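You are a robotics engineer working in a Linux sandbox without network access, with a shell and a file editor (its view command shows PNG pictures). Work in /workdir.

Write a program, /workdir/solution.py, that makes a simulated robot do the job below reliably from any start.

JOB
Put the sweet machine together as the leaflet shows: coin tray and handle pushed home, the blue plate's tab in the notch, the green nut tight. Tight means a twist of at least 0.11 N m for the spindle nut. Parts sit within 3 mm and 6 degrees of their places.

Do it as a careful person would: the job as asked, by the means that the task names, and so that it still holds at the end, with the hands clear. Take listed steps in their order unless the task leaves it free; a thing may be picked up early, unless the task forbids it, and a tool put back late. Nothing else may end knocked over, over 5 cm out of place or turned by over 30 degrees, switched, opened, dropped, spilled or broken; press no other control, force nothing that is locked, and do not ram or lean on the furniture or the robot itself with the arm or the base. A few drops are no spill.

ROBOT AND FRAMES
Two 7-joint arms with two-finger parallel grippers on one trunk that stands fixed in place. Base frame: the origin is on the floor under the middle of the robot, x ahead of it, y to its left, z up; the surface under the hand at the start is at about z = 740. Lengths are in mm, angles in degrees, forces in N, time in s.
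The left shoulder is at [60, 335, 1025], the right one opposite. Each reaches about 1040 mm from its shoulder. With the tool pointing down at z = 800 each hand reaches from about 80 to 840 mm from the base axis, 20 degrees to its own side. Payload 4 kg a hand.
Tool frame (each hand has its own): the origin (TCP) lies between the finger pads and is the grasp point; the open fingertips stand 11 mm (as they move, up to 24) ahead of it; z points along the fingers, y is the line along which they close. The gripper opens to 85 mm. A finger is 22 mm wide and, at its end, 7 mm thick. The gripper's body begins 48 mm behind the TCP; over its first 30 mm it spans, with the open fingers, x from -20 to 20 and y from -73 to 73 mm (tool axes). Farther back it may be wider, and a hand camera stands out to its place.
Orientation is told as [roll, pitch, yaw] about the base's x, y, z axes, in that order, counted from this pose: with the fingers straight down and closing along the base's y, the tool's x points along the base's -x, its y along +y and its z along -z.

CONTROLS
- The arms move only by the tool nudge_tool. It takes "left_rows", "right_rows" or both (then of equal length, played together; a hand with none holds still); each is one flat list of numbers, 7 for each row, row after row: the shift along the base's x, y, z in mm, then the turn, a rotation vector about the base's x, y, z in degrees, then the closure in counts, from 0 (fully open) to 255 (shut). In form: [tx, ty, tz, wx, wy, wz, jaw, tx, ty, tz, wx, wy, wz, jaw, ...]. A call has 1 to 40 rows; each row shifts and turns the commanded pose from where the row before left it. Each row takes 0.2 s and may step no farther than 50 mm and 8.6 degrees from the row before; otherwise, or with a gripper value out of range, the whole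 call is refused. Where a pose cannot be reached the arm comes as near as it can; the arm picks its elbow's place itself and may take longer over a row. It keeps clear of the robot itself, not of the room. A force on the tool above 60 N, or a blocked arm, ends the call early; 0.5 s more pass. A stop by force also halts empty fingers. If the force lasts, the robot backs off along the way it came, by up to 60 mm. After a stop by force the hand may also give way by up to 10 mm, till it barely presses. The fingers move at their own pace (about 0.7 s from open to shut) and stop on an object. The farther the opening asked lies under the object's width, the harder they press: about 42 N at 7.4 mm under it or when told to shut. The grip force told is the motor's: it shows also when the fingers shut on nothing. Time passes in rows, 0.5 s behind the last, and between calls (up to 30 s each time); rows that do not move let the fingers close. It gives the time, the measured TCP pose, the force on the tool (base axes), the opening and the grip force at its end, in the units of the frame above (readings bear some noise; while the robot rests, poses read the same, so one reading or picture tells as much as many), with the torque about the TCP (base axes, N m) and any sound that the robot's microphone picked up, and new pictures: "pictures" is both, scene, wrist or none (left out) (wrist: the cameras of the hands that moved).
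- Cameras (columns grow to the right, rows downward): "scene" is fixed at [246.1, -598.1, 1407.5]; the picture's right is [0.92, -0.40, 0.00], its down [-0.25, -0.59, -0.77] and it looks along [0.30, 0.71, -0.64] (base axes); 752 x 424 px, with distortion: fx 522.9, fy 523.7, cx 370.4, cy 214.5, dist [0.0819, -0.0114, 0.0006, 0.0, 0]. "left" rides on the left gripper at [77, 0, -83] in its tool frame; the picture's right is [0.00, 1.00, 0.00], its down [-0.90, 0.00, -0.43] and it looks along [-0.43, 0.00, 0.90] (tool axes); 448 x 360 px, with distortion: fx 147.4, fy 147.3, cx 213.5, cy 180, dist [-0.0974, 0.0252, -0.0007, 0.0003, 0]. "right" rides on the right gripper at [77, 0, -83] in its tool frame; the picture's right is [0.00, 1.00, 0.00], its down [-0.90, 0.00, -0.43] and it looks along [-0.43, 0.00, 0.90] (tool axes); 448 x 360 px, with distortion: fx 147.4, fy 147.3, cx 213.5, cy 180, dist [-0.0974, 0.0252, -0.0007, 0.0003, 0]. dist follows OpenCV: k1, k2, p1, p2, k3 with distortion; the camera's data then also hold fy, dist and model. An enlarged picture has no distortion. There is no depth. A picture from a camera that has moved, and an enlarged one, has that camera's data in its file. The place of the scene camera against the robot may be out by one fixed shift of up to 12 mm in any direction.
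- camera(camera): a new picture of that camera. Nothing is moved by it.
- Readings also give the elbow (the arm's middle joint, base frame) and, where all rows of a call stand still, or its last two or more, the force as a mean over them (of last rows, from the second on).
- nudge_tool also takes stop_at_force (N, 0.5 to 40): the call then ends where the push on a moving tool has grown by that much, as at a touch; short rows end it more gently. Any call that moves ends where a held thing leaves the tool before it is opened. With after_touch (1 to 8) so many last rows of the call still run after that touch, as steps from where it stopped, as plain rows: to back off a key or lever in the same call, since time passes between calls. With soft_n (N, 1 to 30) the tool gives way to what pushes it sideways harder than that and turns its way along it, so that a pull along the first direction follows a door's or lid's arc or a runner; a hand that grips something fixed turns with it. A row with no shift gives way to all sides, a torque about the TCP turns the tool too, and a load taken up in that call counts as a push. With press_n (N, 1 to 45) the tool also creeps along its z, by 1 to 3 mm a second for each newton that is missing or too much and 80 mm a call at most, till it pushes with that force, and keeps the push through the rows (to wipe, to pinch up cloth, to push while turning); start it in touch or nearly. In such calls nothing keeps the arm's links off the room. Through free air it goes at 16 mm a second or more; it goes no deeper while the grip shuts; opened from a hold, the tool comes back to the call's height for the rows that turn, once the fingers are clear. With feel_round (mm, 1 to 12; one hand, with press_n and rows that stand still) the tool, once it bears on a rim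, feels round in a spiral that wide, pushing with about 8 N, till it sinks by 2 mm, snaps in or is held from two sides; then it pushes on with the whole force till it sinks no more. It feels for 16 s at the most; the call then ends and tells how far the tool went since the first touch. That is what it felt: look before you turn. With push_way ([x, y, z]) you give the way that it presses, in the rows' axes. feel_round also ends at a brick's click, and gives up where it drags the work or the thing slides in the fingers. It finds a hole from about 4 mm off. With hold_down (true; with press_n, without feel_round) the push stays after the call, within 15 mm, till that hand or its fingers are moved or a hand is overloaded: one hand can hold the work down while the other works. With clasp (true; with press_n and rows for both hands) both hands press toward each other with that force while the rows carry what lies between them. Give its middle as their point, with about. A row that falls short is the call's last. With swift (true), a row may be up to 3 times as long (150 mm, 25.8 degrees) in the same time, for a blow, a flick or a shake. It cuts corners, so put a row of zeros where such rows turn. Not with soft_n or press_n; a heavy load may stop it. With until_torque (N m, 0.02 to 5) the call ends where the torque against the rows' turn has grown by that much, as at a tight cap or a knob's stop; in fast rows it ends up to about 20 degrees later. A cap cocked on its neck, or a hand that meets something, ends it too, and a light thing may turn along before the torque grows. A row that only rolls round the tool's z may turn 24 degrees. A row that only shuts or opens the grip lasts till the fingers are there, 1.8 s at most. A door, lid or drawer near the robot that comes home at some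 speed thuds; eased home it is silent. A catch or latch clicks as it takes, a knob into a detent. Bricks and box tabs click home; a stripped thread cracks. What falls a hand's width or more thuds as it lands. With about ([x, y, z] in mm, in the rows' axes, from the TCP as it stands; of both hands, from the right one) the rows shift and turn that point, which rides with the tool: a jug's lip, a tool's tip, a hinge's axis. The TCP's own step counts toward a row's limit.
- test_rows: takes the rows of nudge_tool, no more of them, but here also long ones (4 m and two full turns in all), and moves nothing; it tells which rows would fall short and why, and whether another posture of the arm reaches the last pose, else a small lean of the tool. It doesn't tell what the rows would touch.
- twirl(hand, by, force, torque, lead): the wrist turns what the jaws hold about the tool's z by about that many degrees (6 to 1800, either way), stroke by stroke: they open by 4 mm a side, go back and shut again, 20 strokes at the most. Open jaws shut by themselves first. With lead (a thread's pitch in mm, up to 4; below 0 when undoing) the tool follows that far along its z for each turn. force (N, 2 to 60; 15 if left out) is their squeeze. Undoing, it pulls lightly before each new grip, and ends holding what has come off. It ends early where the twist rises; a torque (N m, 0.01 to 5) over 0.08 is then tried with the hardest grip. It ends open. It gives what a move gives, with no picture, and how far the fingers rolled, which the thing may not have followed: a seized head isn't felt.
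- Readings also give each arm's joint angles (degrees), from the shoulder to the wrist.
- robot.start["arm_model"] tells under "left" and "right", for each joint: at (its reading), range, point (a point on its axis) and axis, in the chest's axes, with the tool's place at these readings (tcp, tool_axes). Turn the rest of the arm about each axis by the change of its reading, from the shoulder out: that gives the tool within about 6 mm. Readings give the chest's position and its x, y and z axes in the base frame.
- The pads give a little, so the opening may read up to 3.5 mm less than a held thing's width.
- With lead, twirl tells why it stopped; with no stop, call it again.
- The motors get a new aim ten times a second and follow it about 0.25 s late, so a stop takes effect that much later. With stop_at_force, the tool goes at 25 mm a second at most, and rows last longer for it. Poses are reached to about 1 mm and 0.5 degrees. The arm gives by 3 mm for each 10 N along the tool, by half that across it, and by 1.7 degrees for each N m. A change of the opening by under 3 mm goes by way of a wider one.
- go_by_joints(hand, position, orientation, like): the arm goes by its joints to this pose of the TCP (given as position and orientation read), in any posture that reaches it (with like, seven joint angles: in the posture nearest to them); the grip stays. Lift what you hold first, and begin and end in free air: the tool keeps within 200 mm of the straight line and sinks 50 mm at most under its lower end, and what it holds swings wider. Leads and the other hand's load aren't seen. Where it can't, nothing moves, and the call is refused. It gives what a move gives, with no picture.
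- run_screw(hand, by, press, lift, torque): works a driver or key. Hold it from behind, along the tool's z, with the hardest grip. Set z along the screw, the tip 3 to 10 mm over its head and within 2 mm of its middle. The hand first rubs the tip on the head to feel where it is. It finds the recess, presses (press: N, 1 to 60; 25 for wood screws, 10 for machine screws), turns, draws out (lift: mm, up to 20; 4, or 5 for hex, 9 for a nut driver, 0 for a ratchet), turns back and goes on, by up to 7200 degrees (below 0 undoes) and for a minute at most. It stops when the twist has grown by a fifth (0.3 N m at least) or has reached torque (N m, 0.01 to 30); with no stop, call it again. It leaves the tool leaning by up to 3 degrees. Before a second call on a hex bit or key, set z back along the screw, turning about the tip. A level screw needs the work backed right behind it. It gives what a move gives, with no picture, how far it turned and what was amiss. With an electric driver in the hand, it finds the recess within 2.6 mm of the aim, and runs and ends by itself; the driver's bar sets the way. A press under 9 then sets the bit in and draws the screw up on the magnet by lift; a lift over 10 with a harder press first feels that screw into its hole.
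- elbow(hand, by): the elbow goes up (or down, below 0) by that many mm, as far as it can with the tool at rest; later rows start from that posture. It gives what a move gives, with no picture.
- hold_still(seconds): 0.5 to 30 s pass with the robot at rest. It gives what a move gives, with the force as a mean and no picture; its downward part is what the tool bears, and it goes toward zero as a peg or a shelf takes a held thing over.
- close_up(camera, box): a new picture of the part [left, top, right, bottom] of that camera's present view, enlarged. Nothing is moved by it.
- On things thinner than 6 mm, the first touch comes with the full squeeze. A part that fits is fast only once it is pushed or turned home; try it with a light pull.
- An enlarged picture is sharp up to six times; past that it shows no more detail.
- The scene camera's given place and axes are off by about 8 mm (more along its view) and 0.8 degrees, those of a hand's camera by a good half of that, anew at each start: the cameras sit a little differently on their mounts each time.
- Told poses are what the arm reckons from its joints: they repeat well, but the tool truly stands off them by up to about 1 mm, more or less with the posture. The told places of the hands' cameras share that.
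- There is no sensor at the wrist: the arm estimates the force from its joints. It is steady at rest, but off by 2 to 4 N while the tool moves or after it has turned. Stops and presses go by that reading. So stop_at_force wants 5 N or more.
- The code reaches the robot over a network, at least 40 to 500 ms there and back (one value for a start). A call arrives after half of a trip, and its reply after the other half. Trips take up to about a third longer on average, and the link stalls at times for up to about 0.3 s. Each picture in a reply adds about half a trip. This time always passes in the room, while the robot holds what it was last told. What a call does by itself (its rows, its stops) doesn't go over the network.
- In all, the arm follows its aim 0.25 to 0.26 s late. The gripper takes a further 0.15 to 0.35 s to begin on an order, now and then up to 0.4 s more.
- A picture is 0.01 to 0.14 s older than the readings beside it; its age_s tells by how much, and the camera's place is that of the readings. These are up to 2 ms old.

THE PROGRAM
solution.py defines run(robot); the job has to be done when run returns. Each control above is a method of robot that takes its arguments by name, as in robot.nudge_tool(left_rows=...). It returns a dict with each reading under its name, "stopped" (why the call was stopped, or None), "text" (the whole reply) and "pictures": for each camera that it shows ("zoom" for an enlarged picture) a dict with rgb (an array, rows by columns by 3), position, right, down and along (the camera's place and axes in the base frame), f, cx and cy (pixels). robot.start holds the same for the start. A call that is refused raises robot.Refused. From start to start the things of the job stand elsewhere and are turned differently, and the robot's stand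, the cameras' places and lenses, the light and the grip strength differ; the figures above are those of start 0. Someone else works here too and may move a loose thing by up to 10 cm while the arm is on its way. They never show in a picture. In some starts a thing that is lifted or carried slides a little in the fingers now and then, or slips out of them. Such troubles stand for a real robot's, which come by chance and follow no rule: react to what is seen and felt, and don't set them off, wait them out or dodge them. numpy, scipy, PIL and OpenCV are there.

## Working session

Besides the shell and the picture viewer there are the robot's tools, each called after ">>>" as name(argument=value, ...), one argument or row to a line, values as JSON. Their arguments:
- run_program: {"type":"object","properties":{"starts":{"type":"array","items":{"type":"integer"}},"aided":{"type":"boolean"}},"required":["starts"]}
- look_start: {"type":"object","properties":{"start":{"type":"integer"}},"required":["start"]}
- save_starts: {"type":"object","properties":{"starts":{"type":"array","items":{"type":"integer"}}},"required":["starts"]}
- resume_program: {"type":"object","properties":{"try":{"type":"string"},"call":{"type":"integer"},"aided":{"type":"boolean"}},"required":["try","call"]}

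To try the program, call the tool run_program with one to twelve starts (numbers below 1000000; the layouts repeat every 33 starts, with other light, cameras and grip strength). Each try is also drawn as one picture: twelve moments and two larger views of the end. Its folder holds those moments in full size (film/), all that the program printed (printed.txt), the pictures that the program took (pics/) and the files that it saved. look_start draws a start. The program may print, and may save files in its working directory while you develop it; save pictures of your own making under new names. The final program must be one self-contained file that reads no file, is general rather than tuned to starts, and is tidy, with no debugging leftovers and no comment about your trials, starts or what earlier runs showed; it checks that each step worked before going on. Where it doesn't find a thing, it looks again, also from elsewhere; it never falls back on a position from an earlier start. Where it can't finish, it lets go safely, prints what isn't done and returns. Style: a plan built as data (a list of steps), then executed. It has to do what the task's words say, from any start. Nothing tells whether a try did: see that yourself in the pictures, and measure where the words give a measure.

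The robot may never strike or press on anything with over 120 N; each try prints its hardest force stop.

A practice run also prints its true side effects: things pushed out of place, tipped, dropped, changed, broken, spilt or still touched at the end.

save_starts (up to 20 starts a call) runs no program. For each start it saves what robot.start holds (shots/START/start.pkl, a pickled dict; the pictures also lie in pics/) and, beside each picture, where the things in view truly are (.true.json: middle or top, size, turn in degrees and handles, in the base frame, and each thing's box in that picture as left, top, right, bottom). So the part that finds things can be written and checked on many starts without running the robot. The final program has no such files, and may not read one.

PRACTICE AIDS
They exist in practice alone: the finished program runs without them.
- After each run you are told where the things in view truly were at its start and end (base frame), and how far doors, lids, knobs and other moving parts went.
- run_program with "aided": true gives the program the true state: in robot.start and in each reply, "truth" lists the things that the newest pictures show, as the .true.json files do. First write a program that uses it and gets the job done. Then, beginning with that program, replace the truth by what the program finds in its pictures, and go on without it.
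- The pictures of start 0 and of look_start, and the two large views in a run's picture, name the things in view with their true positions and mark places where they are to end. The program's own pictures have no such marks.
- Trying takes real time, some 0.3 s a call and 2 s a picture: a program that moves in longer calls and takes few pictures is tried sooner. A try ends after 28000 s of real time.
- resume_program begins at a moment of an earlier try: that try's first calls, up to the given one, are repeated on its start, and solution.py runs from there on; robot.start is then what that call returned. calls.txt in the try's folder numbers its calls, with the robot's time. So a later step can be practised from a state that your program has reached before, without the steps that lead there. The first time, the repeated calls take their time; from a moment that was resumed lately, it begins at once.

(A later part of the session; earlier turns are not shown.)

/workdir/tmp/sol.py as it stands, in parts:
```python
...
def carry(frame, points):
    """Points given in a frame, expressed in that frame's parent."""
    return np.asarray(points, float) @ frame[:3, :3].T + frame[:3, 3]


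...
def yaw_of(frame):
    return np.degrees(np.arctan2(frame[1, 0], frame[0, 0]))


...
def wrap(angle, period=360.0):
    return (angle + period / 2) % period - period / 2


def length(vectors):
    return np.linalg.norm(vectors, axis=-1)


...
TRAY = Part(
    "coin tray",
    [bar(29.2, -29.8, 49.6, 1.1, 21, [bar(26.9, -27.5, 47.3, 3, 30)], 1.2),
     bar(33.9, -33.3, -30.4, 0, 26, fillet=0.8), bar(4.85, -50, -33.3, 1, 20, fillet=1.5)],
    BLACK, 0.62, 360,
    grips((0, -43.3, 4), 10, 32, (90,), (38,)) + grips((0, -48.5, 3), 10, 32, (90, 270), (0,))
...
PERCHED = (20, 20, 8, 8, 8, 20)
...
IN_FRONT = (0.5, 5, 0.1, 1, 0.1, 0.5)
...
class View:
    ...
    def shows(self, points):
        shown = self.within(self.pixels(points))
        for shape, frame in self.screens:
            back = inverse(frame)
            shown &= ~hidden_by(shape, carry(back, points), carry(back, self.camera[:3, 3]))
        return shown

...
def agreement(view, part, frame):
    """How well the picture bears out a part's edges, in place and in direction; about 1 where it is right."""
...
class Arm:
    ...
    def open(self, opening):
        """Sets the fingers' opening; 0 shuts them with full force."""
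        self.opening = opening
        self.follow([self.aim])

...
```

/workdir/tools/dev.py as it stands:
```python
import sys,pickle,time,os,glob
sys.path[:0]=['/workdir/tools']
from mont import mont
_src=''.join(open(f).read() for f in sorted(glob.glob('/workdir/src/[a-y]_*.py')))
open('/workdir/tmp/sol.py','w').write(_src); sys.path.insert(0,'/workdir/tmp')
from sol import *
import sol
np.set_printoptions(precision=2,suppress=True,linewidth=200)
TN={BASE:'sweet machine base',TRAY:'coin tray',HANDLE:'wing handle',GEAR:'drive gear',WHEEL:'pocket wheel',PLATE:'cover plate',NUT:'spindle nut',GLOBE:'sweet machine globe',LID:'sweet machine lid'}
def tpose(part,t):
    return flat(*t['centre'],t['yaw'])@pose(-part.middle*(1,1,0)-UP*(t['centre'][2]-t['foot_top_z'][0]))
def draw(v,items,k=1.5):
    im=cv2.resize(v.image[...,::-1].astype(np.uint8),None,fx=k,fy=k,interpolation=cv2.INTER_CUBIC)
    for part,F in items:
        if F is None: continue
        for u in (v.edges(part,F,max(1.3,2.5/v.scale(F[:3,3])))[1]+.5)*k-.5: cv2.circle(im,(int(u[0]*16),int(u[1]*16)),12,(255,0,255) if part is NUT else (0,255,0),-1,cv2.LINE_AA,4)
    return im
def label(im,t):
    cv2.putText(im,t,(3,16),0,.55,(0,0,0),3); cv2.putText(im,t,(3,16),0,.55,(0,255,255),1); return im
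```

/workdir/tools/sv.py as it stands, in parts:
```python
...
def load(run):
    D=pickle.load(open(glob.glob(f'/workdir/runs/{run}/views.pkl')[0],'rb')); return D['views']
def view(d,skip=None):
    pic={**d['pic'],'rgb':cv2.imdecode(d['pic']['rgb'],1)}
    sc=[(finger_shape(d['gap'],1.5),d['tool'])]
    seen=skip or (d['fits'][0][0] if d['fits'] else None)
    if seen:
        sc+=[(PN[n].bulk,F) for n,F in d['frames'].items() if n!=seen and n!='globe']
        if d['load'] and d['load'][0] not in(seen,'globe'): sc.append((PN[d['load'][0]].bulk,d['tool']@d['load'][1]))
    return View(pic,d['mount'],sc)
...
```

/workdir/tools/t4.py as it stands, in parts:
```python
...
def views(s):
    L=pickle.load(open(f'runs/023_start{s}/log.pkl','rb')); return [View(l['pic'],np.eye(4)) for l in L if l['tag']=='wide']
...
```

View /workdir/tmp/a.png

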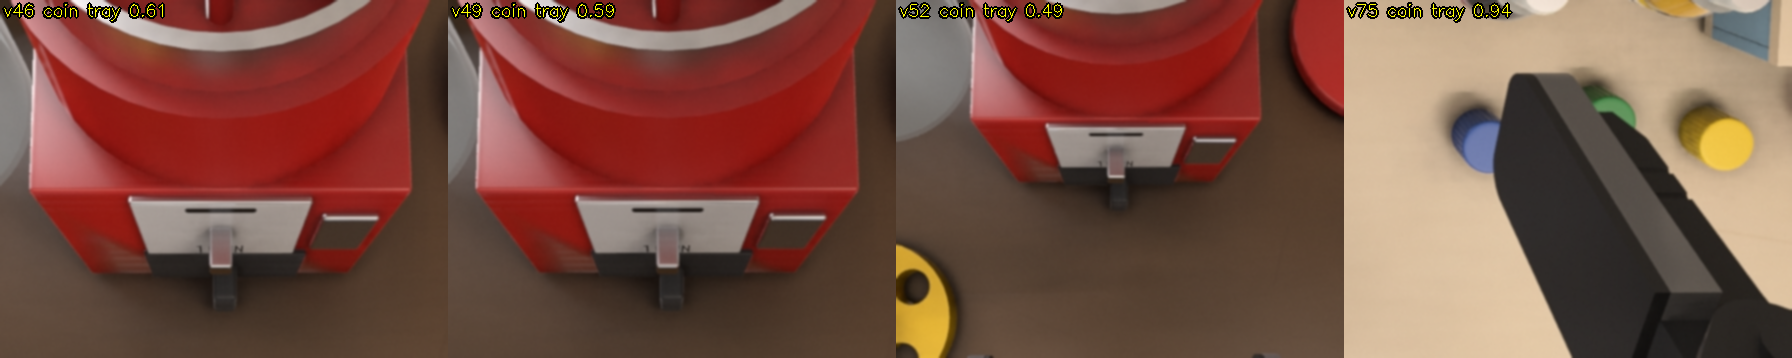

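```bash
cd /workdir && cat tools/sv.py | head -40; sed -n 36,81p src/z_dev.py | cut -c1-220; ls runs/*/views.pkl | wc -l
```

```text
# sv.py run views... : overlays of logged fits
from dev import *
PN={p.name:p for p in PARTS}
def load(run):
    D=pickle.load(open(glob.glob(f'/workdir/runs/{run}/views.pkl')[0],'rb')); return D['views']
def view(d,skip=None):
    pic={**d['pic'],'rgb':cv2.imdecode(d['pic']['rgb'],1)}
    sc=[(finger_shape(d['gap'],1.5),d['tool'])]
    seen=skip or (d['fits'][0][0] if d['fits'] else None)
    if seen:
        sc+=[(PN[n].bulk,F) for n,F in d['frames'].items() if n!=seen and n!='globe']
        if d['load'] and d['load'][0] not in(seen,'globe'): sc.append((PN[d['load'][0]].bulk,d['tool']@d['load'][1]))
    return View(pic,d['mount'],sc)
if __name__=='__main__':
    ims=[];raw=False
    for a in sys.argv[1:]:
        if a=='raw': raw=not raw
        elif 'start' in a: V=load(a)
        else:
            for i in range(int(a.split('-')[0]),int(a.split('-')[-1])+1):
                d=V[i]; v=view(d); f=d['fits'][-1:] 
                ims.append(label(draw(v,[] if raw else [(PN[x[0]],x[2]) for x in f],1),'v%d %s'%(i,' '.join('%s %.2f'%x[:2] for x in f))))
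    mont(ims,'/workdir/tmp/a.png',min(len(ims),4 if len(ims)!=6 else 3),1 if len(ims)<=6 else .8)
_wrap(Layout, 'best_stand'); _wrap(Arm, 'unwind')
PLAN = [st._replace(action=getattr(Assembly, st.action.__name__)) for st in PLAN]
_vi = View.__init__
def _vinit(self, picture, mount, screens=()):
    _vi(self, picture, mount, screens); self.n = len(_S['views']); j = _S['job']
    _S['views'].append(dict(pic={**picture, 'rgb': cv2.imencode('.png', picture['rgb'])[1]}, mount=mount, tool=j.arm.tool, gap=j.arm.gap, side=j.arm.side, fits=[], t=_S['t'],
        frames={p.name: F.copy() for p, F in j.frames.items()}, load=j.load and (j.load.part.name, j.load.held, j.load.grasp.grip.tool), truth=dict(_S['truth'])))
View.__init__ = _vinit
_bf = best_fit
def best_fit(view, part, guesses, spread, pivot=None):
    r = _bf(view, part, guesses, spread, pivot)
    _S['views'][view.n]['fits'].append((part.name, r.score, r.frame, guesses[0] if len(guesses) else None, spread))
    t = _S['truth'].get(_TN[part]); e = ''
    if t and r.frame is not None: e = 'TRUE d%s y%.0f l%.0f' % (_f(carry(r.frame, part.middle*(1,1,0))[:2]-t['centre'][:2]), t['yaw'], t['tilt']) + ' z%.0f' % t['foot_top_z'][0]
    _log('  FIT v%d' % view.n, part.name, '%.2f' % r.score, _P(r.frame), 'n%d' % len(guesses), e)
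    return r
_ft = fit
def fit(views, part, guess, spread, reaches, pivot=None):
    r = _ft(views, part, guess, spread, reaches, pivot)
    if len(spread) > 6: _log('  MOUNT', _f(r[1], 2))
    return r
class _Robot:
    def __init__(self, r): self.r = r; self.start = r.start; self.Refused = r.Refused
    def __getattr__(self, name):
        def call(**k):
            try: r = getattr(self.r, name)(**k)
            except self.r.Refused as e: _log('REFUSED', name, e); raise
            _S['calls'] += 1; _S['t'] = r.get('t', _S['t'])
            if r.get('truth'): _S['truth'].update({t['name']: t for t in r['truth']})
            if name == 'test_rows' and 'every row is in reach' not in r: _log('  TEST', r['text'][:260].replace('\n', ' '))
            if name in ('nudge_tool', 'go_by_joints', 'hold_still'):
                h = k.get('hand') or ('left' if 'left_rows' in k else 'right' if 'right_rows' in k else _S['job'].arm.side); rows = np.reshape(k.get(h+'_rows', []), (-1, 7))
                x = [(q, r[q]) for q in r if not q.startswith(('stopped','left_','right_','chest','right joints','left joints')) and q not in ('text','pictures','truth','t')]
                _log('  .', name[0], h[0], len(rows), _f(rows[:, :3].sum(0)), {q: v for q, v in k.items() if 'rows' not in q and np.size(v) == 1} or '', '->', _f(r[h+'_position']), _f(r[h+'_orientation']), 'e', _f(np.arr
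            return r
        return call
_ai = Assembly.__init__
def _ainit(self, robot): _S['job'] = self; _ai(self, robot)
Assembly.__init__ = _ainit
_run = run
def run(robot):
    try: _run(_Robot(robot))
    except Exception: _log(_tb.format_exc()); print(_tb.format_exc()[-700:])
    finally:
        L = _S['job'].layout
        _pk.dump(dict(views=_S['views'], maps=(L.bare_depth, L.strange_depth, L.strange)), open('views.pkl', 'wb')); print('t', _S['t'], 'real', round(_tm.time()-_S['t0']), 'views', len(_S['views']))
141
```

```bash
cd /workdir && cat > tools/gain.py <<'E'
import sys; sys.path.insert(0,'/workdir/tools')
from sv import *
from multiprocessing import Pool
G=(1,1.5,2,3)
def go(f):
    out=[]; run=f.split('/')[-2]
    try: V=load(run)
    except Exception: return out
    for i,d in enumerate(V):
        t=d['truth'].get('coin tray'); fs=[x for x in d['fits'] if x[0]=='coin tray' and x[2] is not None]
        if not t or not fs or (d['load'] and d['load'][0]=='coin tray'): continue
        v=view(d); im=v.image.copy(); seen={}
        for x in fs:
            e=length(carry(x[2],TRAY.middle*(1,1,0))[:2]-t['centre'][:2]); y=abs(wrap(yaw_of(x[2])-t['yaw']))
            kind=('front' if x[4]==IN_FRONT else 'perch' if x[4]==PERCHED else 'table', 'true' if e<(3 if x[4]==IN_FRONT else 22) and y<6 else 'false' if e>(8 if x[4]==IN_FRONT else 40) else None)
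            if kind[1] and (kind not in seen or x[1]>seen[kind][1]): seen[kind]=x
        for kind,x in seen.items():
            if kind[0]!='front' and v.shows(carry(x[2],TRAY.skin)).mean()<.6: continue
            s=[]
            for g in G: v.image=im*g; s.append(agreement(v,TRAY,x[2]))
            out.append((kind,s,run,i,x[2][:2,3].round()))
    return out
with Pool(2) as p: R=sum(p.map(go,sorted(glob.glob('/workdir/runs/*/views.pkl'))),[])
pickle.dump(R,open('/workdir/tmp/gain.pkl','wb'))
for kind in sorted({r[0] for r in R}):
    S=np.array([r[1] for r in R if r[0]==kind]); print(kind,len(S))
    for g,c in zip(G,S.T): c=np.sort(c); print('  ',g,(c[:10] if kind[1]=='true' else c[::-1][:10]).round(2),'med %.2f'%np.median(c))
    if kind[1]=='false': print('  ',[(r[2],r[3],*r[4].tolist()) for r in sorted((r for r in R if r[0]==kind),key=lambda r:-r[1][0])[:8]])
E
python3 tools/gain.py 2>&1 | tail -40
```

```text
('front', 'false') 58
   1 [0.53 0.51 0.5  0.5  0.48 0.48 0.48 0.48 0.47 0.47] med 0.20
   1.5 [0.54 0.54 0.53 0.51 0.5  0.5  0.5  0.49 0.49 0.48] med 0.28
   2 [0.56 0.54 0.53 0.53 0.53 0.52 0.51 0.51 0.51 0.5 ] med 0.33
   3 [0.62 0.58 0.56 0.56 0.55 0.54 0.54 0.54 0.54 0.53] med 0.40
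   [('052_start104', 39, 591.0, -71.0), ('028_start4', 43, 724.0, 34.0), ('048_start72', 45, 529.0, -64.0), ('028_start1', 81, 627.0, -34.0), ('049_start74', 42, 702.0, -35.0), ('048_start75', 43, 597.0, 96.0), ('068_start118', 68, 627.0, 116.0), ('052_start99', 51, 585.0, -15.0)]
('front', 'true') 243
   1 [0.4  0.48 0.53 0.54 0.54 0.56 0.57 0.59 0.59 0.59] med 1.01
   1.5 [0.44 0.51 0.54 0.58 0.59 0.63 0.65 0.66 0.7  0.7 ] med 1.07
   2 [0.48 0.52 0.54 0.59 0.59 0.66 0.66 0.71 0.74 0.74] med 1.09
   3 [0.49 0.55 0.56 0.6  0.61 0.67 0.68 0.74 0.76 0.76] med 1.12
('perch', 'false') 2
   1 [0.56 0.33] med 0.44
   1.5 [0.58 0.39] med 0.48
   2 [0.6  0.42] med 0.51
   3 [0.62 0.46] med 0.54
   [('071_start141', 100, 254.0, -107.0), ('071_start141', 98, 284.0, -13.0)]
('table', 'false') 30
   1 [0.76 0.76 0.75 0.74 0.66 0.66 0.64 0.61 0.58 0.56] med 0.37
   1.5 [0.81 0.78 0.77 0.77 0.69 0.68 0.68 0.64 0.63 0.63] med 0.41
   2 [0.83 0.81 0.81 0.79 0.73 0.71 0.7  0.66 0.65 0.65] med 0.45
   3 [0.87 0.85 0.84 0.82 0.75 0.75 0.73 0.71 0.68 0.67] med 0.51
   [('038_start7', 13, 507.0, 421.0), ('071_start141', 96, 265.0, 5.0), ('036_start7', 16, 507.0, 421.0), ('037_start7', 13, 507.0, 421.0), ('043_start34', 47, 275.0, 13.0), ('037_start7', 42, 510.0, 422.0), ('028_start1', 54, 274.0, 12.0), ('043_start34', 34, 270.0, 11.0)]
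('table', 'true') 551
   1 [0.56 0.6  0.6  0.73 0.73 0.73 0.74 0.75 0.75 0.76] med 1.10
   1.5 [0.58 0.62 0.62 0.75 0.75 0.75 0.76 0.77 0.79 0.8 ] med 1.13
   2 [0.59 0.63 0.64 0.76 0.76 0.77 0.77 0.78 0.81 0.82] med 1.15
   3 [0.63 0.65 0.66 0.78 0.78 0.79 0.79 0.8  0.83 0.84] med 1.17
```

```bash
cd /workdir && ls src tools | head -80 && cat tools/build.sh && grep -n "def seating" -A40 src/f_task.py | head -90
```

```text
src:
a_geom.py
b_parts.py
c_vision.py
d_arm.py
e_plan.py
f_task.py
z_dev.py

tools:
brief.sh
build.sh
cal.py
cal2.py
dev.py
ed.py
gain.py
gates.py
gr.py
lay.py
lay2.py
logm.py
m1.py
m2.py
m3.py
m4.py
mk.sh
mont.py
moved.py
names.py
near.py
off.py
perch.py
post.py
q.py
ref2.py
refine.py
state.py
stray.py
sum.sh
sv.py
t1.py
t10.py
t11.py
t12.py
t13.py
t2.py
t3.py
t4.py
t5.py
t6.py
t7.py
t8.py
t9.py
th.py
tilts.py
tr.sh
vis0.py
#!/bin/bash
cd /workdir
if [ "$1" != final ]; then cat src/[a-y]_*.py src/z_dev.py > solution.py; [ -n "$1" ] && echo -e "$1" >> solution.py
else cat src/[a-y]_*.py | grep -v '^ *_log(' > solution.py; fi
python3 tools/names.py; rm -rf __pycache__
451:    def seating(self, part, expected=None):
452-        """Looks for a part on its way into the base, first in the pose expected; tells if it is there."""
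453-        seat, way = self.seat(part), np.array(GATES[part][0].before, float)
454-        spread = IN_FRONT if part in RUNS else ON_RIM if part in (GLOBE, LID) else ON_SPINDLE
455-
456-        def best_of(view, guesses):
457-            sightings = [best_fit(view, part, [guess], spread, guess) for guess in guesses]
458-            return best(seen for seen in sightings if carry(inverse(seat), seen.frame[:3, 3]) @ unit(way) > -4.5)
459-
460-        found = NOTHING if expected is None else best_of(self.view_of(part, expected), [expected])
461-        if found.score < CERTAIN:
462-            view = self.view_of(part, seat @ pose(way / 2), 10 + length(way) / 3)
463-            guesses = [guess for share in np.linspace(0, 1, int(length(way) / 3) + 2)
464-                       for guess in turned(part, seat @ pose(share * way), 0 if part in RUNS else 180, (0, 0, 0))]
465-            found = best([found, best_of(view, likeliest(view, part, guesses))])
466-        _log('SEATING', part.name, '%.2f' % found.score, expected is None)
467-        if found.score < (SURE if expected is None else 0.6):
468-            return False
469-        self.place(part, found.frame)
470-        return True
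471-
472-    def face(self, part, anew=False):
473-        """Has a camera look at a part's seat, from a new place if need be, and measures the base from there."""
474-        def station(arm):
475-            if part in RUNS:
476-                return arm.within_reach(self.frames[BASE] @ pointing((0, -170, 105), 90, 30))
477-            over = self.seat(part)[:3, 3] + (part.skin[:, 2].max() + entry_of(part)[2] + 35) * UP
478-            return arm.within_reach(pointing(over, arm.bearing(pointing(over)), 10))
479-
480-        if anew or part in RUNS:
481-            self.use(min(self.arms.values(), key=lambda arm: arm.strain(station(arm)) + 2 * (arm is not self.arm)))
482-            if np.isinf(self.arm.strain(station(self.arm))):
483-                raise Trouble(f"cannot get a view of the {part.name}'s place")
484-            self.arm.opening = 85
485-            self.travel(station(self.arm))
486-        if part not in (GLOBE, LID):
487-            self.measure(BASE)
488-
489-    def is_home(self, part, wanted, leeway):
490-        """Looks whether a part has come all the way to the shift wanted from its seat."""
491-        self.face(part)
```

```bash
cd /workdir && sed -n 400,680p src/f_task.py
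```

```text
        self.doubtful = None

    def keep_home(self, part, leeway=2.9):
        """Looks at a part that was pushed in, and pushes it again unless it is home."""
        self.doubtful = part
        if part in self.fitted and self.is_home(part, (0, 0, 0), leeway):
            self.doubtful = None
        else:
            self.fit_part(part)

    def tool_at(self, shift):
        """The tool's pose that has the held part at a shift from its seat."""
        return self.seat(self.load.part) @ pose(shift) @ self.load.grasp.spin @ inverse(self.load.held)

    def bring(self):
        """Carries the held part to where its way in begins, with a look at it and at what it goes onto."""
        arm, part = self.arm, self.load.part
        up, back = {TRAY: (50, 15), HANDLE: (45, 15), GLOBE: (15, 0)}.get(part, (22, part.radius + 10))
        for _ in range(3):
            entry = self.tool_at(entry_of(part))
            self.travel(pose(up * UP - back * around(heading_of(entry))) @ entry)
            if self.measure(host_of(part)) < 10:
                break
        self.measure_load()
        entry = self.tool_at(entry_of(part))
        self.checked(arm.move(arm.within_reach(raised(entry, 12))) or arm.move(entry, 5))

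    def pass_gate(self, gate):
        """Slides the held part through a gate, trying a little to the side where it catches; tells if it went."""
        arm = self.arm
        self.checked(arm.move(self.tool_at(gate.before), 5))
        for x, y in TRIES:
            self.measure_load()
            start, goal = self.tool_at(gate.before), self.tool_at(gate.after)
            way = unit(goal[:3, 3] - start[:3, 3])
            aside = x * start[:3, 1] + y * np.cross(way, start[:3, 1])
            arm.settle(pose(aside) @ start, way)
            arm.move(pose(aside + 6.5 * way) @ start, 2)
            self.checked(None)
            entered = (arm.aim - arm.tool)[:3, 3] @ way < 1.6
            if entered and self.push(pose(aside) @ goal, way) < (3.5 if self.load.part in RUNS else 2.2):
                return True
            self.checked(arm.move(pose(aside) @ start, 4))
        return False

    def push(self, goal, way):
        """Pushes the held part gently along a way, a little past a tool pose; gives how far it stayed short."""
        self.arm.move(pose((3.5 if self.load.part in RUNS else 1.5) * way) @ goal, 4, stop_at_force=12)
        self.checked(None)
        return (goal - self.arm.tool)[:3, 3] @ way

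    def seating(self, part, expected=None):
        """Looks for a part on its way into the base, first in the pose expected; tells if it is there."""
        seat, way = self.seat(part), np.array(GATES[part][0].before, float)
        spread = IN_FRONT if part in RUNS else ON_RIM if part in (GLOBE, LID) else ON_SPINDLE

        def best_of(view, guesses):
            sightings = [best_fit(view, part, [guess], spread, guess) for guess in guesses]
            return best(seen for seen in sightings if carry(inverse(seat), seen.frame[:3, 3]) @ unit(way) > -4.5)

        found = NOTHING if expected is None else best_of(self.view_of(part, expected), [expected])
        if found.score < CERTAIN:
            view = self.view_of(part, seat @ pose(way / 2), 10 + length(way) / 3)
            guesses = [guess for share in np.linspace(0, 1, int(length(way) / 3) + 2)
                       for guess in turned(part, seat @ pose(share * way), 0 if part in RUNS else 180, (0, 0, 0))]
            found = best([found, best_of(view, likeliest(view, part, guesses))])
        _log('SEATING', part.name, '%.2f' % found.score, expected is None)
        if found.score < (SURE if expected is None else 0.6):
            return False
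        self.place(part, found.frame)
        return True

    def face(self, part, anew=False):
        """Has a camera look at a part's seat, from a new place if need be, and measures the base from there."""
        def station(arm):
            if part in RUNS:
                return arm.within_reach(self.frames[BASE] @ pointing((0, -170, 105), 90, 30))
            over = self.seat(part)[:3, 3] + (part.skin[:, 2].max() + entry_of(part)[2] + 35) * UP
            return arm.within_reach(pointing(over, arm.bearing(pointing(over)), 10))

        if anew or part in RUNS:
            self.use(min(self.arms.values(), key=lambda arm: arm.strain(station(arm)) + 2 * (arm is not self.arm)))
            if np.isinf(self.arm.strain(station(self.arm))):
                raise Trouble(f"cannot get a view of the {part.name}'s place")
            self.arm.opening = 85
            self.travel(station(self.arm))
        if part not in (GLOBE, LID):
            self.measure(BASE)

    def is_home(self, part, wanted, leeway):
        """Looks whether a part has come all the way to the shift wanted from its seat."""
        self.face(part)
        seat = self.seat(part) @ pose(wanted)
        expected = seat if part in RUNS else seat @ flat(yaw=yaw_of(inverse(seat) @ self.frames[part]))
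        if not self.seating(part, expected):
            raise Trouble(f"the {part.name} is not to be seen in its place")
        relative = inverse(seat) @ self.frames[part]
        marks = part.skin[part.skin[:, 1] > 50] if part is PLATE else part.skin
        short = np.max((carry(relative, marks) - marks) @ unit(np.array(GATES[part][0].before)))
        angle = abs(yaw_of(relative)) if part is PLATE else lean_of(relative)
        _log('VERIFY', part.name, _f(relative[:3, 3]), _f(turn_of(relative)), '%.1f' % short)
        return short < leeway and angle < 5.5 and (part in RUNS or length(relative[:2, 3]) < 2.3)

    def verify(self, part, wanted=(0, 0, 0)):
        if not self.is_home(part, wanted, 4 if part in (GEAR, WHEEL, NUT) else 2.9):
            raise Trouble(f"the {part.name} does not sit right")

    def over_nut(self, arm):
        """The tool's pose on the nut's flats that leaves the most room to screw it down."""
        nut = flat(*self.frames[BASE][:2, 3], self.frames[NUT][2, 3], yaw_of(self.frames[NUT]))
        return min((nut @ grip.tool for grip in NUT.grips if not grip.cost),
                   key=lambda tool: abs(wrap(heading_of(tool) - arm.bearing(tool) - 110)))

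    def sunk(self, angle=0.0):
        """How far the nut has gone down its thread once it is turned on by an angle."""
        return PITCH * min(self.screwed + angle, THREAD) / 360

    def stroke(self, top):
        """Turns the nut on as far as the wrist or the nut goes; tells if it stopped and bore the twist.

        The twist is read from how much the torque drops as the fingers open, which is free of the reading's drift.
        """
        arm, grip = self.arm, NUT.grips[0]
        arm.settle(raised(top, -self.sunk()), -UP)
        arm.open(0)
        if abs(arm.gap - grip.width) > 3.5:
            raise Trouble("the nut is not between the fingers")
        left = max(THREAD - self.screwed, 0)
        free, most, angles = left - 90, min(left + 25, ROLL_LIMIT - arm.roll), [0.0]
        while angles[-1] < most:
            angles.append(min(most, angles[-1] + (15 if angles[-1] < free else 2)))
        press = 0 if self.screwed else 1.5
        stopped = arm.follow([raised(top, -self.sunk(angle) - press) @ flat(yaw=angle) for angle in angles],
                             until_torque=0.7 if free > most else 0.35)
        if stopped:
            arm.follow([arm.aim @ flat(yaw=angle) for angle in (0.5, 1, 1.5, 2, 2, 2)])
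        twist = arm.twist
        arm.open(grip.opening)
        self.screwed += wrap(heading_of(top) - heading_of(arm.aim) - most / 2) + most / 2
        _log('STROKE %.0f relief %.2f' % (self.screwed, twist - arm.twist), bool(stopped))
        if length((arm.tool - top)[:2, 3]) > 4:
            raise Trouble("the hand has strayed from the nut")
        return twist - arm.twist > 2.5 * TIGHT and (bool(stopped) or self.screwed > THREAD + 5)

    def tighten(self):
        """Screws the nut down, stroke by stroke, till it is tight."""
        self.use(min(self.arms.values(),
                     key=lambda arm: length(arm.wrist(self.over_nut(arm))) - 10 * (arm is self.arm)))
        arm = self.arm
        arm.opening = NUT.grips[0].opening
        self.travel(raised(self.over_nut(arm), 30))
        if self.measure(BASE) > 8 or not self.seating(NUT, self.frames[NUT]):
            raise Trouble("the nut is not where it was")
        self.checked(arm.move(self.over_nut(arm), 5, stop_at_force=14))
        top, firm = raised(self.over_nut(arm), self.sunk()), 0
        for _ in range(30):
            firm = firm + 1 if self.stroke(top @ flat(yaw=heading_of(top) - heading_of(arm.aim))) else 0
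            if firm >= (1 if self.screwed > THREAD - 5 else 3):
                break
            back = NUT.period * ((ROLL_LIMIT + arm.roll) // NUT.period)
            self.checked(arm.follow([arm.aim @ flat(yaw=-angle) for angle in np.linspace(0, back, 15)]))
        else:
            raise Trouble("the nut does not come tight")
        self.draw_back(arm.opening)
        self.verify(NUT)
        self.verify(PLATE)

    def stand_back(self):
        for self.arm in (self.arm, *self.arms.values()):
            self.travel(self.arm.rest)

    # ------------------------------------------------------------ mishaps

    def free_hand(self):
        """Puts down what the working hand holds, and draws the fingers clear."""
        arm, load = self.arm, self.load
        if load and load.part not in self.frames and arm.gap > EMPTY_GAP:
            self.load = load._replace(grasp=load.grasp._replace(grip=load.grasp.grip._replace(width=arm.gap)))
            for spot in self.layout.free_spots(load.part, arm.tool @ load.held, self.kept_free):
                tool = spot @ inverse(load.held)
                if arm.strain(tool) + self.layout.crowding(tool, load.grasp.grip.opening) < 3:
                    return self.put_down(spot)
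        self.load = None
        with suppress(Trouble):
            self.draw_back(load.grasp.grip.opening if load else arm.opening or NUT.grips[0].opening)

    def recover(self):
        """Frees the hand after a mishap and looks the machine and the table over afresh."""
        self.free_hand()
        part = self.doubtful
        if part:
            self.fitted = [other for other in self.fitted if other is not part]
            self.frames.pop(part, None)
            with suppress(Trouble):
                self.face(part, anew=True)
                if self.seating(part):
                    self.fitted.append(part)
        self.survey()
        if part not in self.fitted:
            self.doubtful = None
        if len(self.calibrated) == len(self.arms) and not self.fitted:
            self.make_room()


Step = namedtuple("Step", "what action arguments")

PLAN = [
    Step("find the parts", Assembly.survey, ()),
    Step("measure the left camera's mount", Assembly.calibrate, ("left",)),
    Step("measure the right camera's mount", Assembly.calibrate, ("right",)),
    Step("measure where the parts lie", Assembly.survey, ()),
    Step("make room in front of the base", Assembly.make_room, ()),
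    Step("push the coin tray home", Assembly.fit_part, (TRAY,)),
    Step("bring the spindle within reach", Assembly.make_room, ()),
    Step("see that the coin tray is still home", Assembly.keep_home, (TRAY,)),
    Step("push the wing handle home", Assembly.fit_part, (HANDLE,)),
    Step("put the drive gear on the spindle", Assembly.fit_part, (GEAR,)),
    Step("put the pocket wheel on the spindle", Assembly.fit_part, (WHEEL,)),
    Step("put the cover plate on, its tab in the notch", Assembly.fit_part, (PLATE,)),
    Step("put the nut on the spindle", Assembly.fit_part, (NUT,)),
    Step("tighten the nut", Assembly.tighten, ()),
    Step("see that the wing handle is still home", Assembly.keep_home, (HANDLE,)),
    Step("put the globe on", Assembly.fit_part, (GLOBE,)),
    Step("put the lid on", Assembly.fit_part, (LID,)),
    Step("take the hands away", Assembly.stand_back, ()),
]
ATTEMPTS = 8


def run(robot):
    job = Assembly(robot)
    for number, step in enumerate(PLAN):
        for attempt in range(ATTEMPTS):
            try:
                if attempt:
                    job.recover()
                step.action(job, *step.arguments)
                break
            except (Trouble, robot.Refused) as trouble:
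                print(f"{step.what}: {trouble}")
        else:
            with suppress(Trouble, robot.Refused):
                job.free_hand()
                job.stand_back()
            print("Not done: " + "; ".join(left.what for left in PLAN[number:]))
            return
    print("The sweet machine is put together.")
```

```bash
cd /workdir && cat src/c_vision.py; cat tools/gain.py
```

```text
# ---------------------------------------------------------------- seeing

Sighting = namedtuple("Sighting", "score frame")
NOTHING = Sighting(0.0, None)
SURE, CERTAIN = 0.72, 0.85

# How far a pose may be from its guess: along x, y, z and about x, y, z.
ON_TABLE = (20, 20, 0.3, 0.02, 0.02, 20)
UPRIGHT = (20, 20, 6, 0.02, 0.02, 20)
PERCHED = (20, 20, 8, 8, 8, 20)
ON_SPINDLE = (0.15, 0.15, 5, 2, 2, 20)
ON_RIM = (1, 1, 5, 2, 2, 20)
IN_FRONT = (0.5, 5, 0.1, 1, 0.1, 0.5)
HELD_LEVEL = (3, 0.5, 0.02, 0.02, 0.02, 1)
HELD_TIPPED = (3, 0.5, 0.02, 0.02, 5, 1)
HELD_ANYHOW = (3, 0.5, 3, 0.7, 5, 8)
MOUNT_PLAY = (5, 5, 8, 0.6, 0.6, 0.6)


class View:
    """An undistorted picture, its camera's pose, and the (shape, pose) pairs that hide things in it."""

    def __init__(self, picture, mount, screens=()):
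        self.image = cv2.GaussianBlur(picture["rgb"].astype(np.float32), (0, 0), 0.8)
        self.focal, self.centre = picture["f"], np.array([picture["cx"], picture["cy"]]) - 0.5
        self.camera = camera_pose(picture) @ mount
        self.screens = list(screens)

    def pixels(self, points):
        local = carry(inverse(self.camera), points)
        return local[..., :2] / np.maximum(local[..., 2:], 1) * self.focal + self.centre

    def scale(self, points):
        """Pixels per mm near these points."""
        return self.focal / max(np.mean(carry(inverse(self.camera), points)[..., 2]), 1)

    def on_level(self, pixels, height):
        rays = (pixels - self.centre) / self.focal @ self.camera[:3, :2].T + self.camera[:3, 2]
        return self.camera[:3, 3] + rays * (height - self.camera[2, 3]) / rays[..., 2:]

    def within(self, pixels):
        return np.all((pixels > 3) & (pixels < np.array(self.image.shape[1::-1]) - 4), -1)

    def shows(self, points):
        shown = self.within(self.pixels(points))
        for shape, frame in self.screens:
            back = inverse(frame)
            shown &= ~hidden_by(shape, carry(back, points), carry(back, self.camera[:3, 3]))
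        return shown

    def edges(self, part, frame, pitch=1.3, coarse=False):
        """Points on a part's edges in sight, their pixels and the unit vectors across them."""
        eye = carry(inverse(frame), self.camera[:3, 3])
        points, along = visible_edges(part.bulk if coarse else part.shape, eye, pitch, part.opaque)
        points, ahead = carry(frame, points), carry(frame, points + 0.1 * along)
        shown = self.shows(points)
        pixels = self.pixels(points[shown])
        return points[shown], pixels, unit(self.pixels(ahead[shown]) - pixels)[:, ::-1] * (1, -1)

    def nearest_edges(self, pixels, across, reach):
        """How far across each pixel the likeliest edge lies, and how distinct it is (0 to 1)."""
        steps = np.arange(-int(reach) - 3, int(reach) + 4)
        lines = pixels[:, None] + steps[:, None] * across[:, None]
        along = across[:, None, ::-1] * (1, -1)
        profile = np.mean([sample(self.image, lines + side * along) for side in (-1.5, 0, 1.5)], 0)
        slope = length(profile[:, 2:] - profile[:, :-2]) / 2
        before, here, after = slope[:, :-2], slope[:, 1:-1], slope[:, 2:]
        peaks = (here > before) & (here >= after) & (here > 2.5)
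        peaks &= here > 0.3 * cv2.dilate(slope, np.ones((1, 9)))[:, 1:-1]
        curvature = np.minimum(before - 2 * here + after, -1e-6)
        offsets = np.where(peaks, steps[2:-2] + 0.5 * (before - after) / curvature, 0)
        chosen = np.arange(len(pixels)), np.argmax(peaks * here / (here + 10) * np.exp(-(offsets / reach) ** 2), 1)
        return offsets[chosen], (peaks * here / (here + 6))[chosen]

    def edge_field(self, shrink):
        """For each pixel of a shrunk copy, a complex number: an edge's distinctness and twice its angle."""
        image = np.sqrt(cv2.resize(self.image, None, fx=shrink, fy=shrink, interpolation=cv2.INTER_AREA))
        field = np.sum((cv2.Sobel(image, -1, 1, 0) + 1j * cv2.Sobel(image, -1, 0, 1)) ** 2, -1)
        return field / (np.abs(field) + 6)


def camera_pose(picture):
    axes = Rotation.from_matrix(np.transpose([picture["right"], picture["down"], picture["along"]]))
    return pose(picture["position"], axes.as_rotvec(degrees=True))


def sample(image, pixels):
    return cv2.remap(image, pixels.astype(np.float32), None, cv2.INTER_LINEAR, borderMode=cv2.BORDER_REPLICATE)


def shifted(pivot, change):
    """The motion that shifts and turns a pivot frame by six numbers in its own axes."""
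    return pivot @ pose(change[:3], change[3:6]) @ inverse(pivot)


def alignment(field, pixels, across):
    """For each pixel, from -1 to 1, how nearly an edge field runs as expected there."""
    found = sample(np.dstack([field.real, field.imag]), pixels[None])[0] @ (1, 1j)
    return (found * (across @ (1, -1j)) ** 2).real


def agreement(view, part, frame):
    """How well the picture bears out a part's edges, in place and in direction; about 1 where it is right."""
    points, pixels, across = view.edges(part, frame)
    if len(points) < 30:
        return 0.0
    tolerance, shrink = max(0.8, 0.5 * view.scale(points)), min(1.0, 1 / view.scale(points))
    offsets, weights = view.nearest_edges(pixels, across, tolerance)
    in_place = (weights > 0) & (np.abs(offsets) < tolerance)
    in_direction = alignment(view.edge_field(shrink), (pixels + 0.5) * shrink - 0.5, across)
    return float(np.mean(in_place + in_direction) / 2 / part.clarity)


def fit(views, part, guess, spread, reaches, pivot=None):
    """Moves a guessed pose onto the pictures' edges, searching ever less far (reaches, in mm).

    With twelve numbers in spread, the last six let the camera move on its mount.
    Gives the pose and all the numbers' changes.
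    """
    pivot = pose(guess[:3, 3]) if pivot is None else pivot
    stiffness = 1 / np.square(spread, dtype=float)
    change = np.zeros(len(spread))

    def placed(view, numbers):
        frame = shifted(pivot, numbers) @ guess
        return inverse(shifted(view.camera, numbers[6:])) @ frame if len(numbers) > 6 else frame

    for reach in reaches:
        equations = []
        for view in views:
            frame = placed(view, change)
            points, pixels, across = view.edges(part, frame, max(1.3, reach / 1.5))
            if len(points) < 10:
                return guess, 0 * change
            scale = view.scale(points)
            span = max(1.5, reach * scale)
            offsets, weights = view.nearest_edges(pixels, across, span)
            own = carry(inverse(frame), points)
            slopes = [np.sum((view.pixels(carry(placed(view, change + step), own)) - pixels) * across, 1) / 0.01
                      for step in 0.01 * np.eye(len(change))]
            equations.append((np.transpose(slopes) / span, offsets / span, weights * (span / scale / 0.5) ** 2))
        slopes, offsets, weights = joined(equations)
        step = 0 * change
        for width in (0.6, 0.6, 0.6, 0.3, 0.3, 0.3, 0.3):
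            weighted = slopes.T * weights / (1 + ((offsets - slopes @ step) / width) ** 2) ** 2
            step = np.linalg.solve(weighted @ slopes + np.diag(stiffness), weighted @ offsets - stiffness * change)
        change = change + step
    return shifted(pivot, change) @ guess, change


def best(sightings):
    return max(sightings, key=lambda sighting: sighting.score, default=NOTHING)


def best_fit(view, part, guesses, spread, pivot=None):
    frames = [fit([view], part, guess, spread, reaches, pivot)[0]
              for guess in guesses for reaches in ((3, 2, 1.3, 0.8, 0.5), (1, 0.7, 0.5))]
    return best(Sighting(agreement(view, part, frame), frame) for frame in frames)


def slide(view, part, guesses, reach):
    """Slides each guessed pose level, up to reach, to where its edges match; the best come first."""
    middle = carry(guesses[0], part.middle)
    shrink = min(1.0, 0.8 / view.scale(middle))
    span = int(reach * view.scale(middle) * shrink) + 1
    windows = np.lib.stride_tricks.sliding_window_view(np.pad(view.edge_field(shrink), span), (2 * span + 1,) * 2)
    found = []
    for guess in guesses:
        _, pixels, across = view.edges(part, guess, part.size / 12, coarse=shrink > 0.7)
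        if len(pixels) >= 20:
            columns, rows = np.minimum((pixels * shrink).astype(int), np.array(windows.shape[1::-1]) - 1).T
            match = np.tensordot((across @ (1, -1j)) ** 2, windows[rows, columns], 1).real / len(pixels)
            shift = (np.array(cv2.minMaxLoc(np.ascontiguousarray(match))[3]) - span) / shrink
            middle = carry(guess, part.middle)
            moved = view.on_level(view.pixels(middle) + shift, middle[2])
            found.append(Sighting(match.max(), pose(moved - middle) @ guess))
    return sorted(found, key=lambda sighting: -sighting.score)


def likeliest(view, part, guesses):
    """The few guessed poses whose edges match best where they are."""
    shrink = min(1.0, 0.8 / view.scale(guesses[0][:3, 3]))
    field = view.edge_field(shrink)

    def match(guess):
        _, pixels, across = view.edges(part, guess, part.size / 15)
        if not len(pixels):
            return 0
        return np.sum(alignment(field, (pixels + 0.5) * shrink - 0.5, across)) / (len(pixels) + 20)

    return sorted(guesses, key=match)[-4:]


def turned(part, frame, swing, about):
    """A pose, turned in small steps up to swing either way about the upright through a point of the part."""
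    pivot, swing = pose(carry(frame, about)), min(swing, 180 if 5 < lean_of(frame) < 175 else part.period / 2)
    yaws = np.unique(np.linspace(-swing, swing, max(7, int(swing / 3.7) + 1)))
    return [shifted(pivot, (0, 0, 0, 0, 0, yaw)) @ frame for yaw in yaws]


def recognise(view, part, guess, reach, spread=ON_TABLE, swing=180):
    """Finds a part that is up to reach from a guessed pose and turned from it by up to swing."""
    rough = slide(view, part, turned(part, guess, swing, part.middle), reach)
    guesses = [again.frame for first in rough[:3] for again in slide(view, part, [first.frame], reach / 3)]
    found = best_fit(view, part, guesses, spread)
    if part.lookalikes and found.score > 0.6:
        return best_fit(view, part, [found.frame @ other for other in part.lookalikes], spread)
    if part is BASE and swing > 45 and found.score:
        quarters = facing_right(view, found.frame)
        return best_fit(view, part, quarters, spread) if len(quarters) == 1 else NOTHING
    if part is LID and found.score and 5 < lean_of(found.frame) < 90:
        return found if chrome_at(view, carry(found.frame, [KNOB_TOP]))[0] > 0 else NOTHING
    return found


def recognise_perched(view, part, guesses, swing=180):
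    """Finds a part that may lie tilted on something, though never in the table; so free a fit counts a little less."""
    found = best(recognise(view, part, guess, 15, PERCHED, swing) for guess in guesses)
    if found.score < CERTAIN:
        return NOTHING
    middle, sunk = carry(found.frame, part.middle), max(TABLE - carry(found.frame, part.skin)[:, 2].min(), 0)
    surfaced = view.on_level(view.pixels(middle), middle[2] + sunk)
    return Sighting(0.9 * found.score, pose(surfaced - middle) @ found.frame)


def chrome_at(view, points):
    """For each point, 1 where the picture shows chrome, -1 where it shows something else, 0 where it is hidden."""
    red, green, _ = sample(view.image, view.pixels(points)[None])[0].T + 8
    return view.shows(points) * np.where((green > 0.68 * red) & (green < 1.17 * red), 1, -1)


def facing_right(view, frame):
    """Of a base pose's four quarter turns, those that best have chrome on the front and none in the notch."""
    quarters = np.array([frame @ flat(yaw=yaw) for yaw in range(0, 360, 90)])
    marks = np.array([(-3, 51.4, RING_TOP + 0.1), (3, 51.4, RING_TOP + 0.1), (-20, -64.1, 55), (20, -64.1, 55)])
    votes = []
    for quarter in quarters:
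        facing = unit(carry(inverse(quarter), view.camera[:3, 3]) - marks[2])[1] < -0.2
        votes.append(chrome_at(view, carry(quarter, marks)) @ (-1, -1, facing, facing))
    return quarters[np.equal(votes, max(votes))]


CELL = 4.0
GRID = np.stack(np.meshgrid(np.arange(220, 940, CELL), np.arange(-520, 520, CELL), [TABLE], indexing="ij"), -1)[:, :, 0]


def colour_map(view, colour, height=0.0):
    """For each cell of the table, how nearly the picture shows this colour at a height over it."""
    def tones(points):
        pixels = view.pixels(points)
        red, green, blue = np.moveaxis(np.log(sample(view.image, pixels) + 8), -1, 0)
        return np.stack([green, red - green, blue - green], -1), view.within(pixels)

    tone, inside = tones(GRID + height * UP)
    ahead = inside & (np.abs(GRID[..., 0] - 540) < 140) & (np.abs(GRID[..., 1] - 50) < 200)
    if not ahead.any():
        return np.zeros(inside.shape)
    tone = tone - np.median(tone[ahead], 0)
    low, high = np.transpose(colour)
    return inside * np.prod(1 - ramp(np.maximum(low - tone, tone - high), 0, np.array([0.2, 0.07, 0.07])), -1)


def ring_mean(cells, inner, outer):
    """For each cell, the mean over those between two distances from it."""
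    steps = CELL * np.arange(-int(outer / CELL), int(outer / CELL) + 1)
    distances = np.hypot(steps, steps[:, None])
    ring = (distances >= inner) & (distances <= outer)
    return cv2.filter2D(cells.astype(float), -1, ring / ring.sum(), borderType=cv2.BORDER_CONSTANT)


def candidates(view, part, rests):
    """Poses at the patches that have the part's colour and about its outline, likeliest first."""
    likeness = colour_map(view, part.colour, part.middle[2])
    core = (0, 0.8 * part.radius) if part.opaque else (0.7 * part.radius, 1.1 * part.radius)
    ring = 1.1 * part.size, 1.3 * part.size + 10
    patches = ring_mean(likeness, *core) * (1 - ring_mean(likeness, *ring)) ** 2
    patches *= 0.3 + ring_mean(colour_map(view, BARE, part.middle[2]), *ring)
    peaks = (patches == cv2.dilate(patches, np.ones((int(1.5 * part.radius / CELL) | 1,) * 2))) & (patches > 0.03)
    found = []
    for cell in np.argwhere(peaks)[np.argsort(-patches[peaks])[:4 if part.period == 360 else 8]]:
        guesses = [guess for rest in rests for guess in turned(part, pose(GRID[tuple(cell)]) @ rest, 180, part.middle)]
        found += [Sighting(first.score * patches[tuple(cell)] ** 0.3, first.frame)
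                  for first in slide(view, part, guesses, 0.7 * part.size)[:1]]
    return sorted(found, key=lambda sighting: -sighting.score)


import sys; sys.path.insert(0,'/workdir/tools')
from sv import *
from multiprocessing import Pool
G=(1,1.5,2,3)
def go(f):
    out=[]; run=f.split('/')[-2]
    try: V=load(run)
    except Exception: return out
    for i,d in enumerate(V):
        t=d['truth'].get('coin tray'); fs=[x for x in d['fits'] if x[0]=='coin tray' and x[2] is not None]
        if not t or not fs or (d['load'] and d['load'][0]=='coin tray'): continue
        v=view(d); im=v.image.copy(); seen={}
        for x in fs:
            e=length(carry(x[2],TRAY.middle*(1,1,0))[:2]-t['centre'][:2]); y=abs(wrap(yaw_of(x[2])-t['yaw']))
            kind=('front' if x[4]==IN_FRONT else 'perch' if x[4]==PERCHED else 'table', 'true' if e<(3 if x[4]==IN_FRONT else 22) and y<6 else 'false' if e>(8 if x[4]==IN_FRONT else 40) else None)
            if kind[1] and (kind not in seen or x[1]>seen[kind][1]): seen[kind]=x
        for kind,x in seen.items():
            if kind[0]!='front' and v.shows(carry(x[2],TRAY.skin)).mean()<.6: continue
            s=[]
            for g in G: v.image=im*g; s.append(agreement(v,TRAY,x[2]))
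            out.append((kind,s,run,i,x[2][:2,3].round()))
    return out
with Pool(2) as p: R=sum(p.map(go,sorted(glob.glob('/workdir/runs/*/views.pkl'))),[])
pickle.dump(R,open('/workdir/tmp/gain.pkl','wb'))
for kind in sorted({r[0] for r in R}):
    S=np.array([r[1] for r in R if r[0]==kind]); print(kind,len(S))
    for g,c in zip(G,S.T): c=np.sort(c); print('  ',g,(c[:10] if kind[1]=='true' else c[::-1][:10]).round(2),'med %.2f'%np.median(c))
    if kind[1]=='false': print('  ',[(r[2],r[3],*r[4].tolist()) for r in sorted((r for r in R if r[0]==kind),key=lambda r:-r[1][0])[:8]])
```

```bash
cd /workdir && python3 - <<'E'
import pickle,numpy as np
R=pickle.load(open('tmp/gain.pkl','rb'))
for kind in [('front','true'),('front','false')]:
    S=np.array([r[1] for r in R if r[0]==kind]); print(kind,len(S))
    for g,c in zip((1,1.5,2,3),S.T): c=np.sort(c); print('  ',g,(c[:12] if kind[1]=='true' else c[::-1][:12]).round(2),'med %.2f'%np.median(c))
E
grep -n "def view_of" -A25 src/f_task.py
```

```text
('front', 'true') 243
   1 [0.4  0.48 0.53 0.54 0.54 0.56 0.57 0.59 0.59 0.59 0.61 0.62] med 1.01
   1.5 [0.44 0.51 0.54 0.58 0.59 0.63 0.65 0.66 0.7  0.7  0.71 0.74] med 1.07
   2 [0.48 0.52 0.54 0.59 0.59 0.66 0.66 0.71 0.74 0.74 0.74 0.77] med 1.09
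   3 [0.49 0.55 0.56 0.6  0.61 0.67 0.68 0.74 0.76 0.76 0.76 0.81] med 1.12
('front', 'false') 58
   1 [0.53 0.51 0.5  0.5  0.48 0.48 0.48 0.48 0.47 0.47 0.47 0.46] med 0.20
   1.5 [0.54 0.54 0.53 0.51 0.5  0.5  0.5  0.49 0.49 0.48 0.48 0.48] med 0.28
   2 [0.56 0.54 0.53 0.53 0.53 0.52 0.51 0.51 0.51 0.5  0.5  0.49] med 0.33
   3 [0.62 0.58 0.56 0.56 0.55 0.54 0.54 0.54 0.54 0.53 0.52 0.52] med 0.40
103:    def view_of(self, part, frame, margin=15):
104-        screens = self.layout.screens(part)
105-        if self.load and self.load.part is not part and self.load.part.opaque:
106-            screens.append((self.load.part.bulk, self.arm.tool @ self.load.held))
107-        return self.arm.look_at(carry(frame, part.middle), part.size + margin, screens)
108-
109-    def place(self, part, frame):
110-        """Notes where a part is; what is fitted to the base moves with it."""
111-        if part is BASE:
112-            for rider in self.fitted:
113-                self.frames[rider] = frame @ inverse(self.frames[BASE]) @ self.frames[rider]
114-        self.frames[part] = frame
115-
116-    def sightings(self, view, part, spot, rests):
117-        """The ways in which a part may lie at a spot, as far as a view bears them out.
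118-
119-        From above an upturned nut shows the upright outline as well, so there a fallen pose wins a near tie.
120-        A part that was disturbed and has since been missed may be perched on something.
121-        """
122-        spread, depths = (ON_TABLE, (0,)) if self.arm in self.calibrated else (UPRIGHT, (-9, 0, 9))
123-        for rest, depth in product(rests, depths):
124-            (score, frame), fallen = recognise(view, part, raised(spot, depth) @ rest, 15, spread), lean_of(rest) > 1
125-            if score > (CERTAIN if fallen else SURE):
126-                yield Sighting(score * (1.13 if fallen and part is NUT else 1), at_height(frame, TABLE + rest[2, 3]))
127-        if part in self.lost:
128-            yield recognise_perched(view, part, [spot @ perch for perch in part.perches])
```

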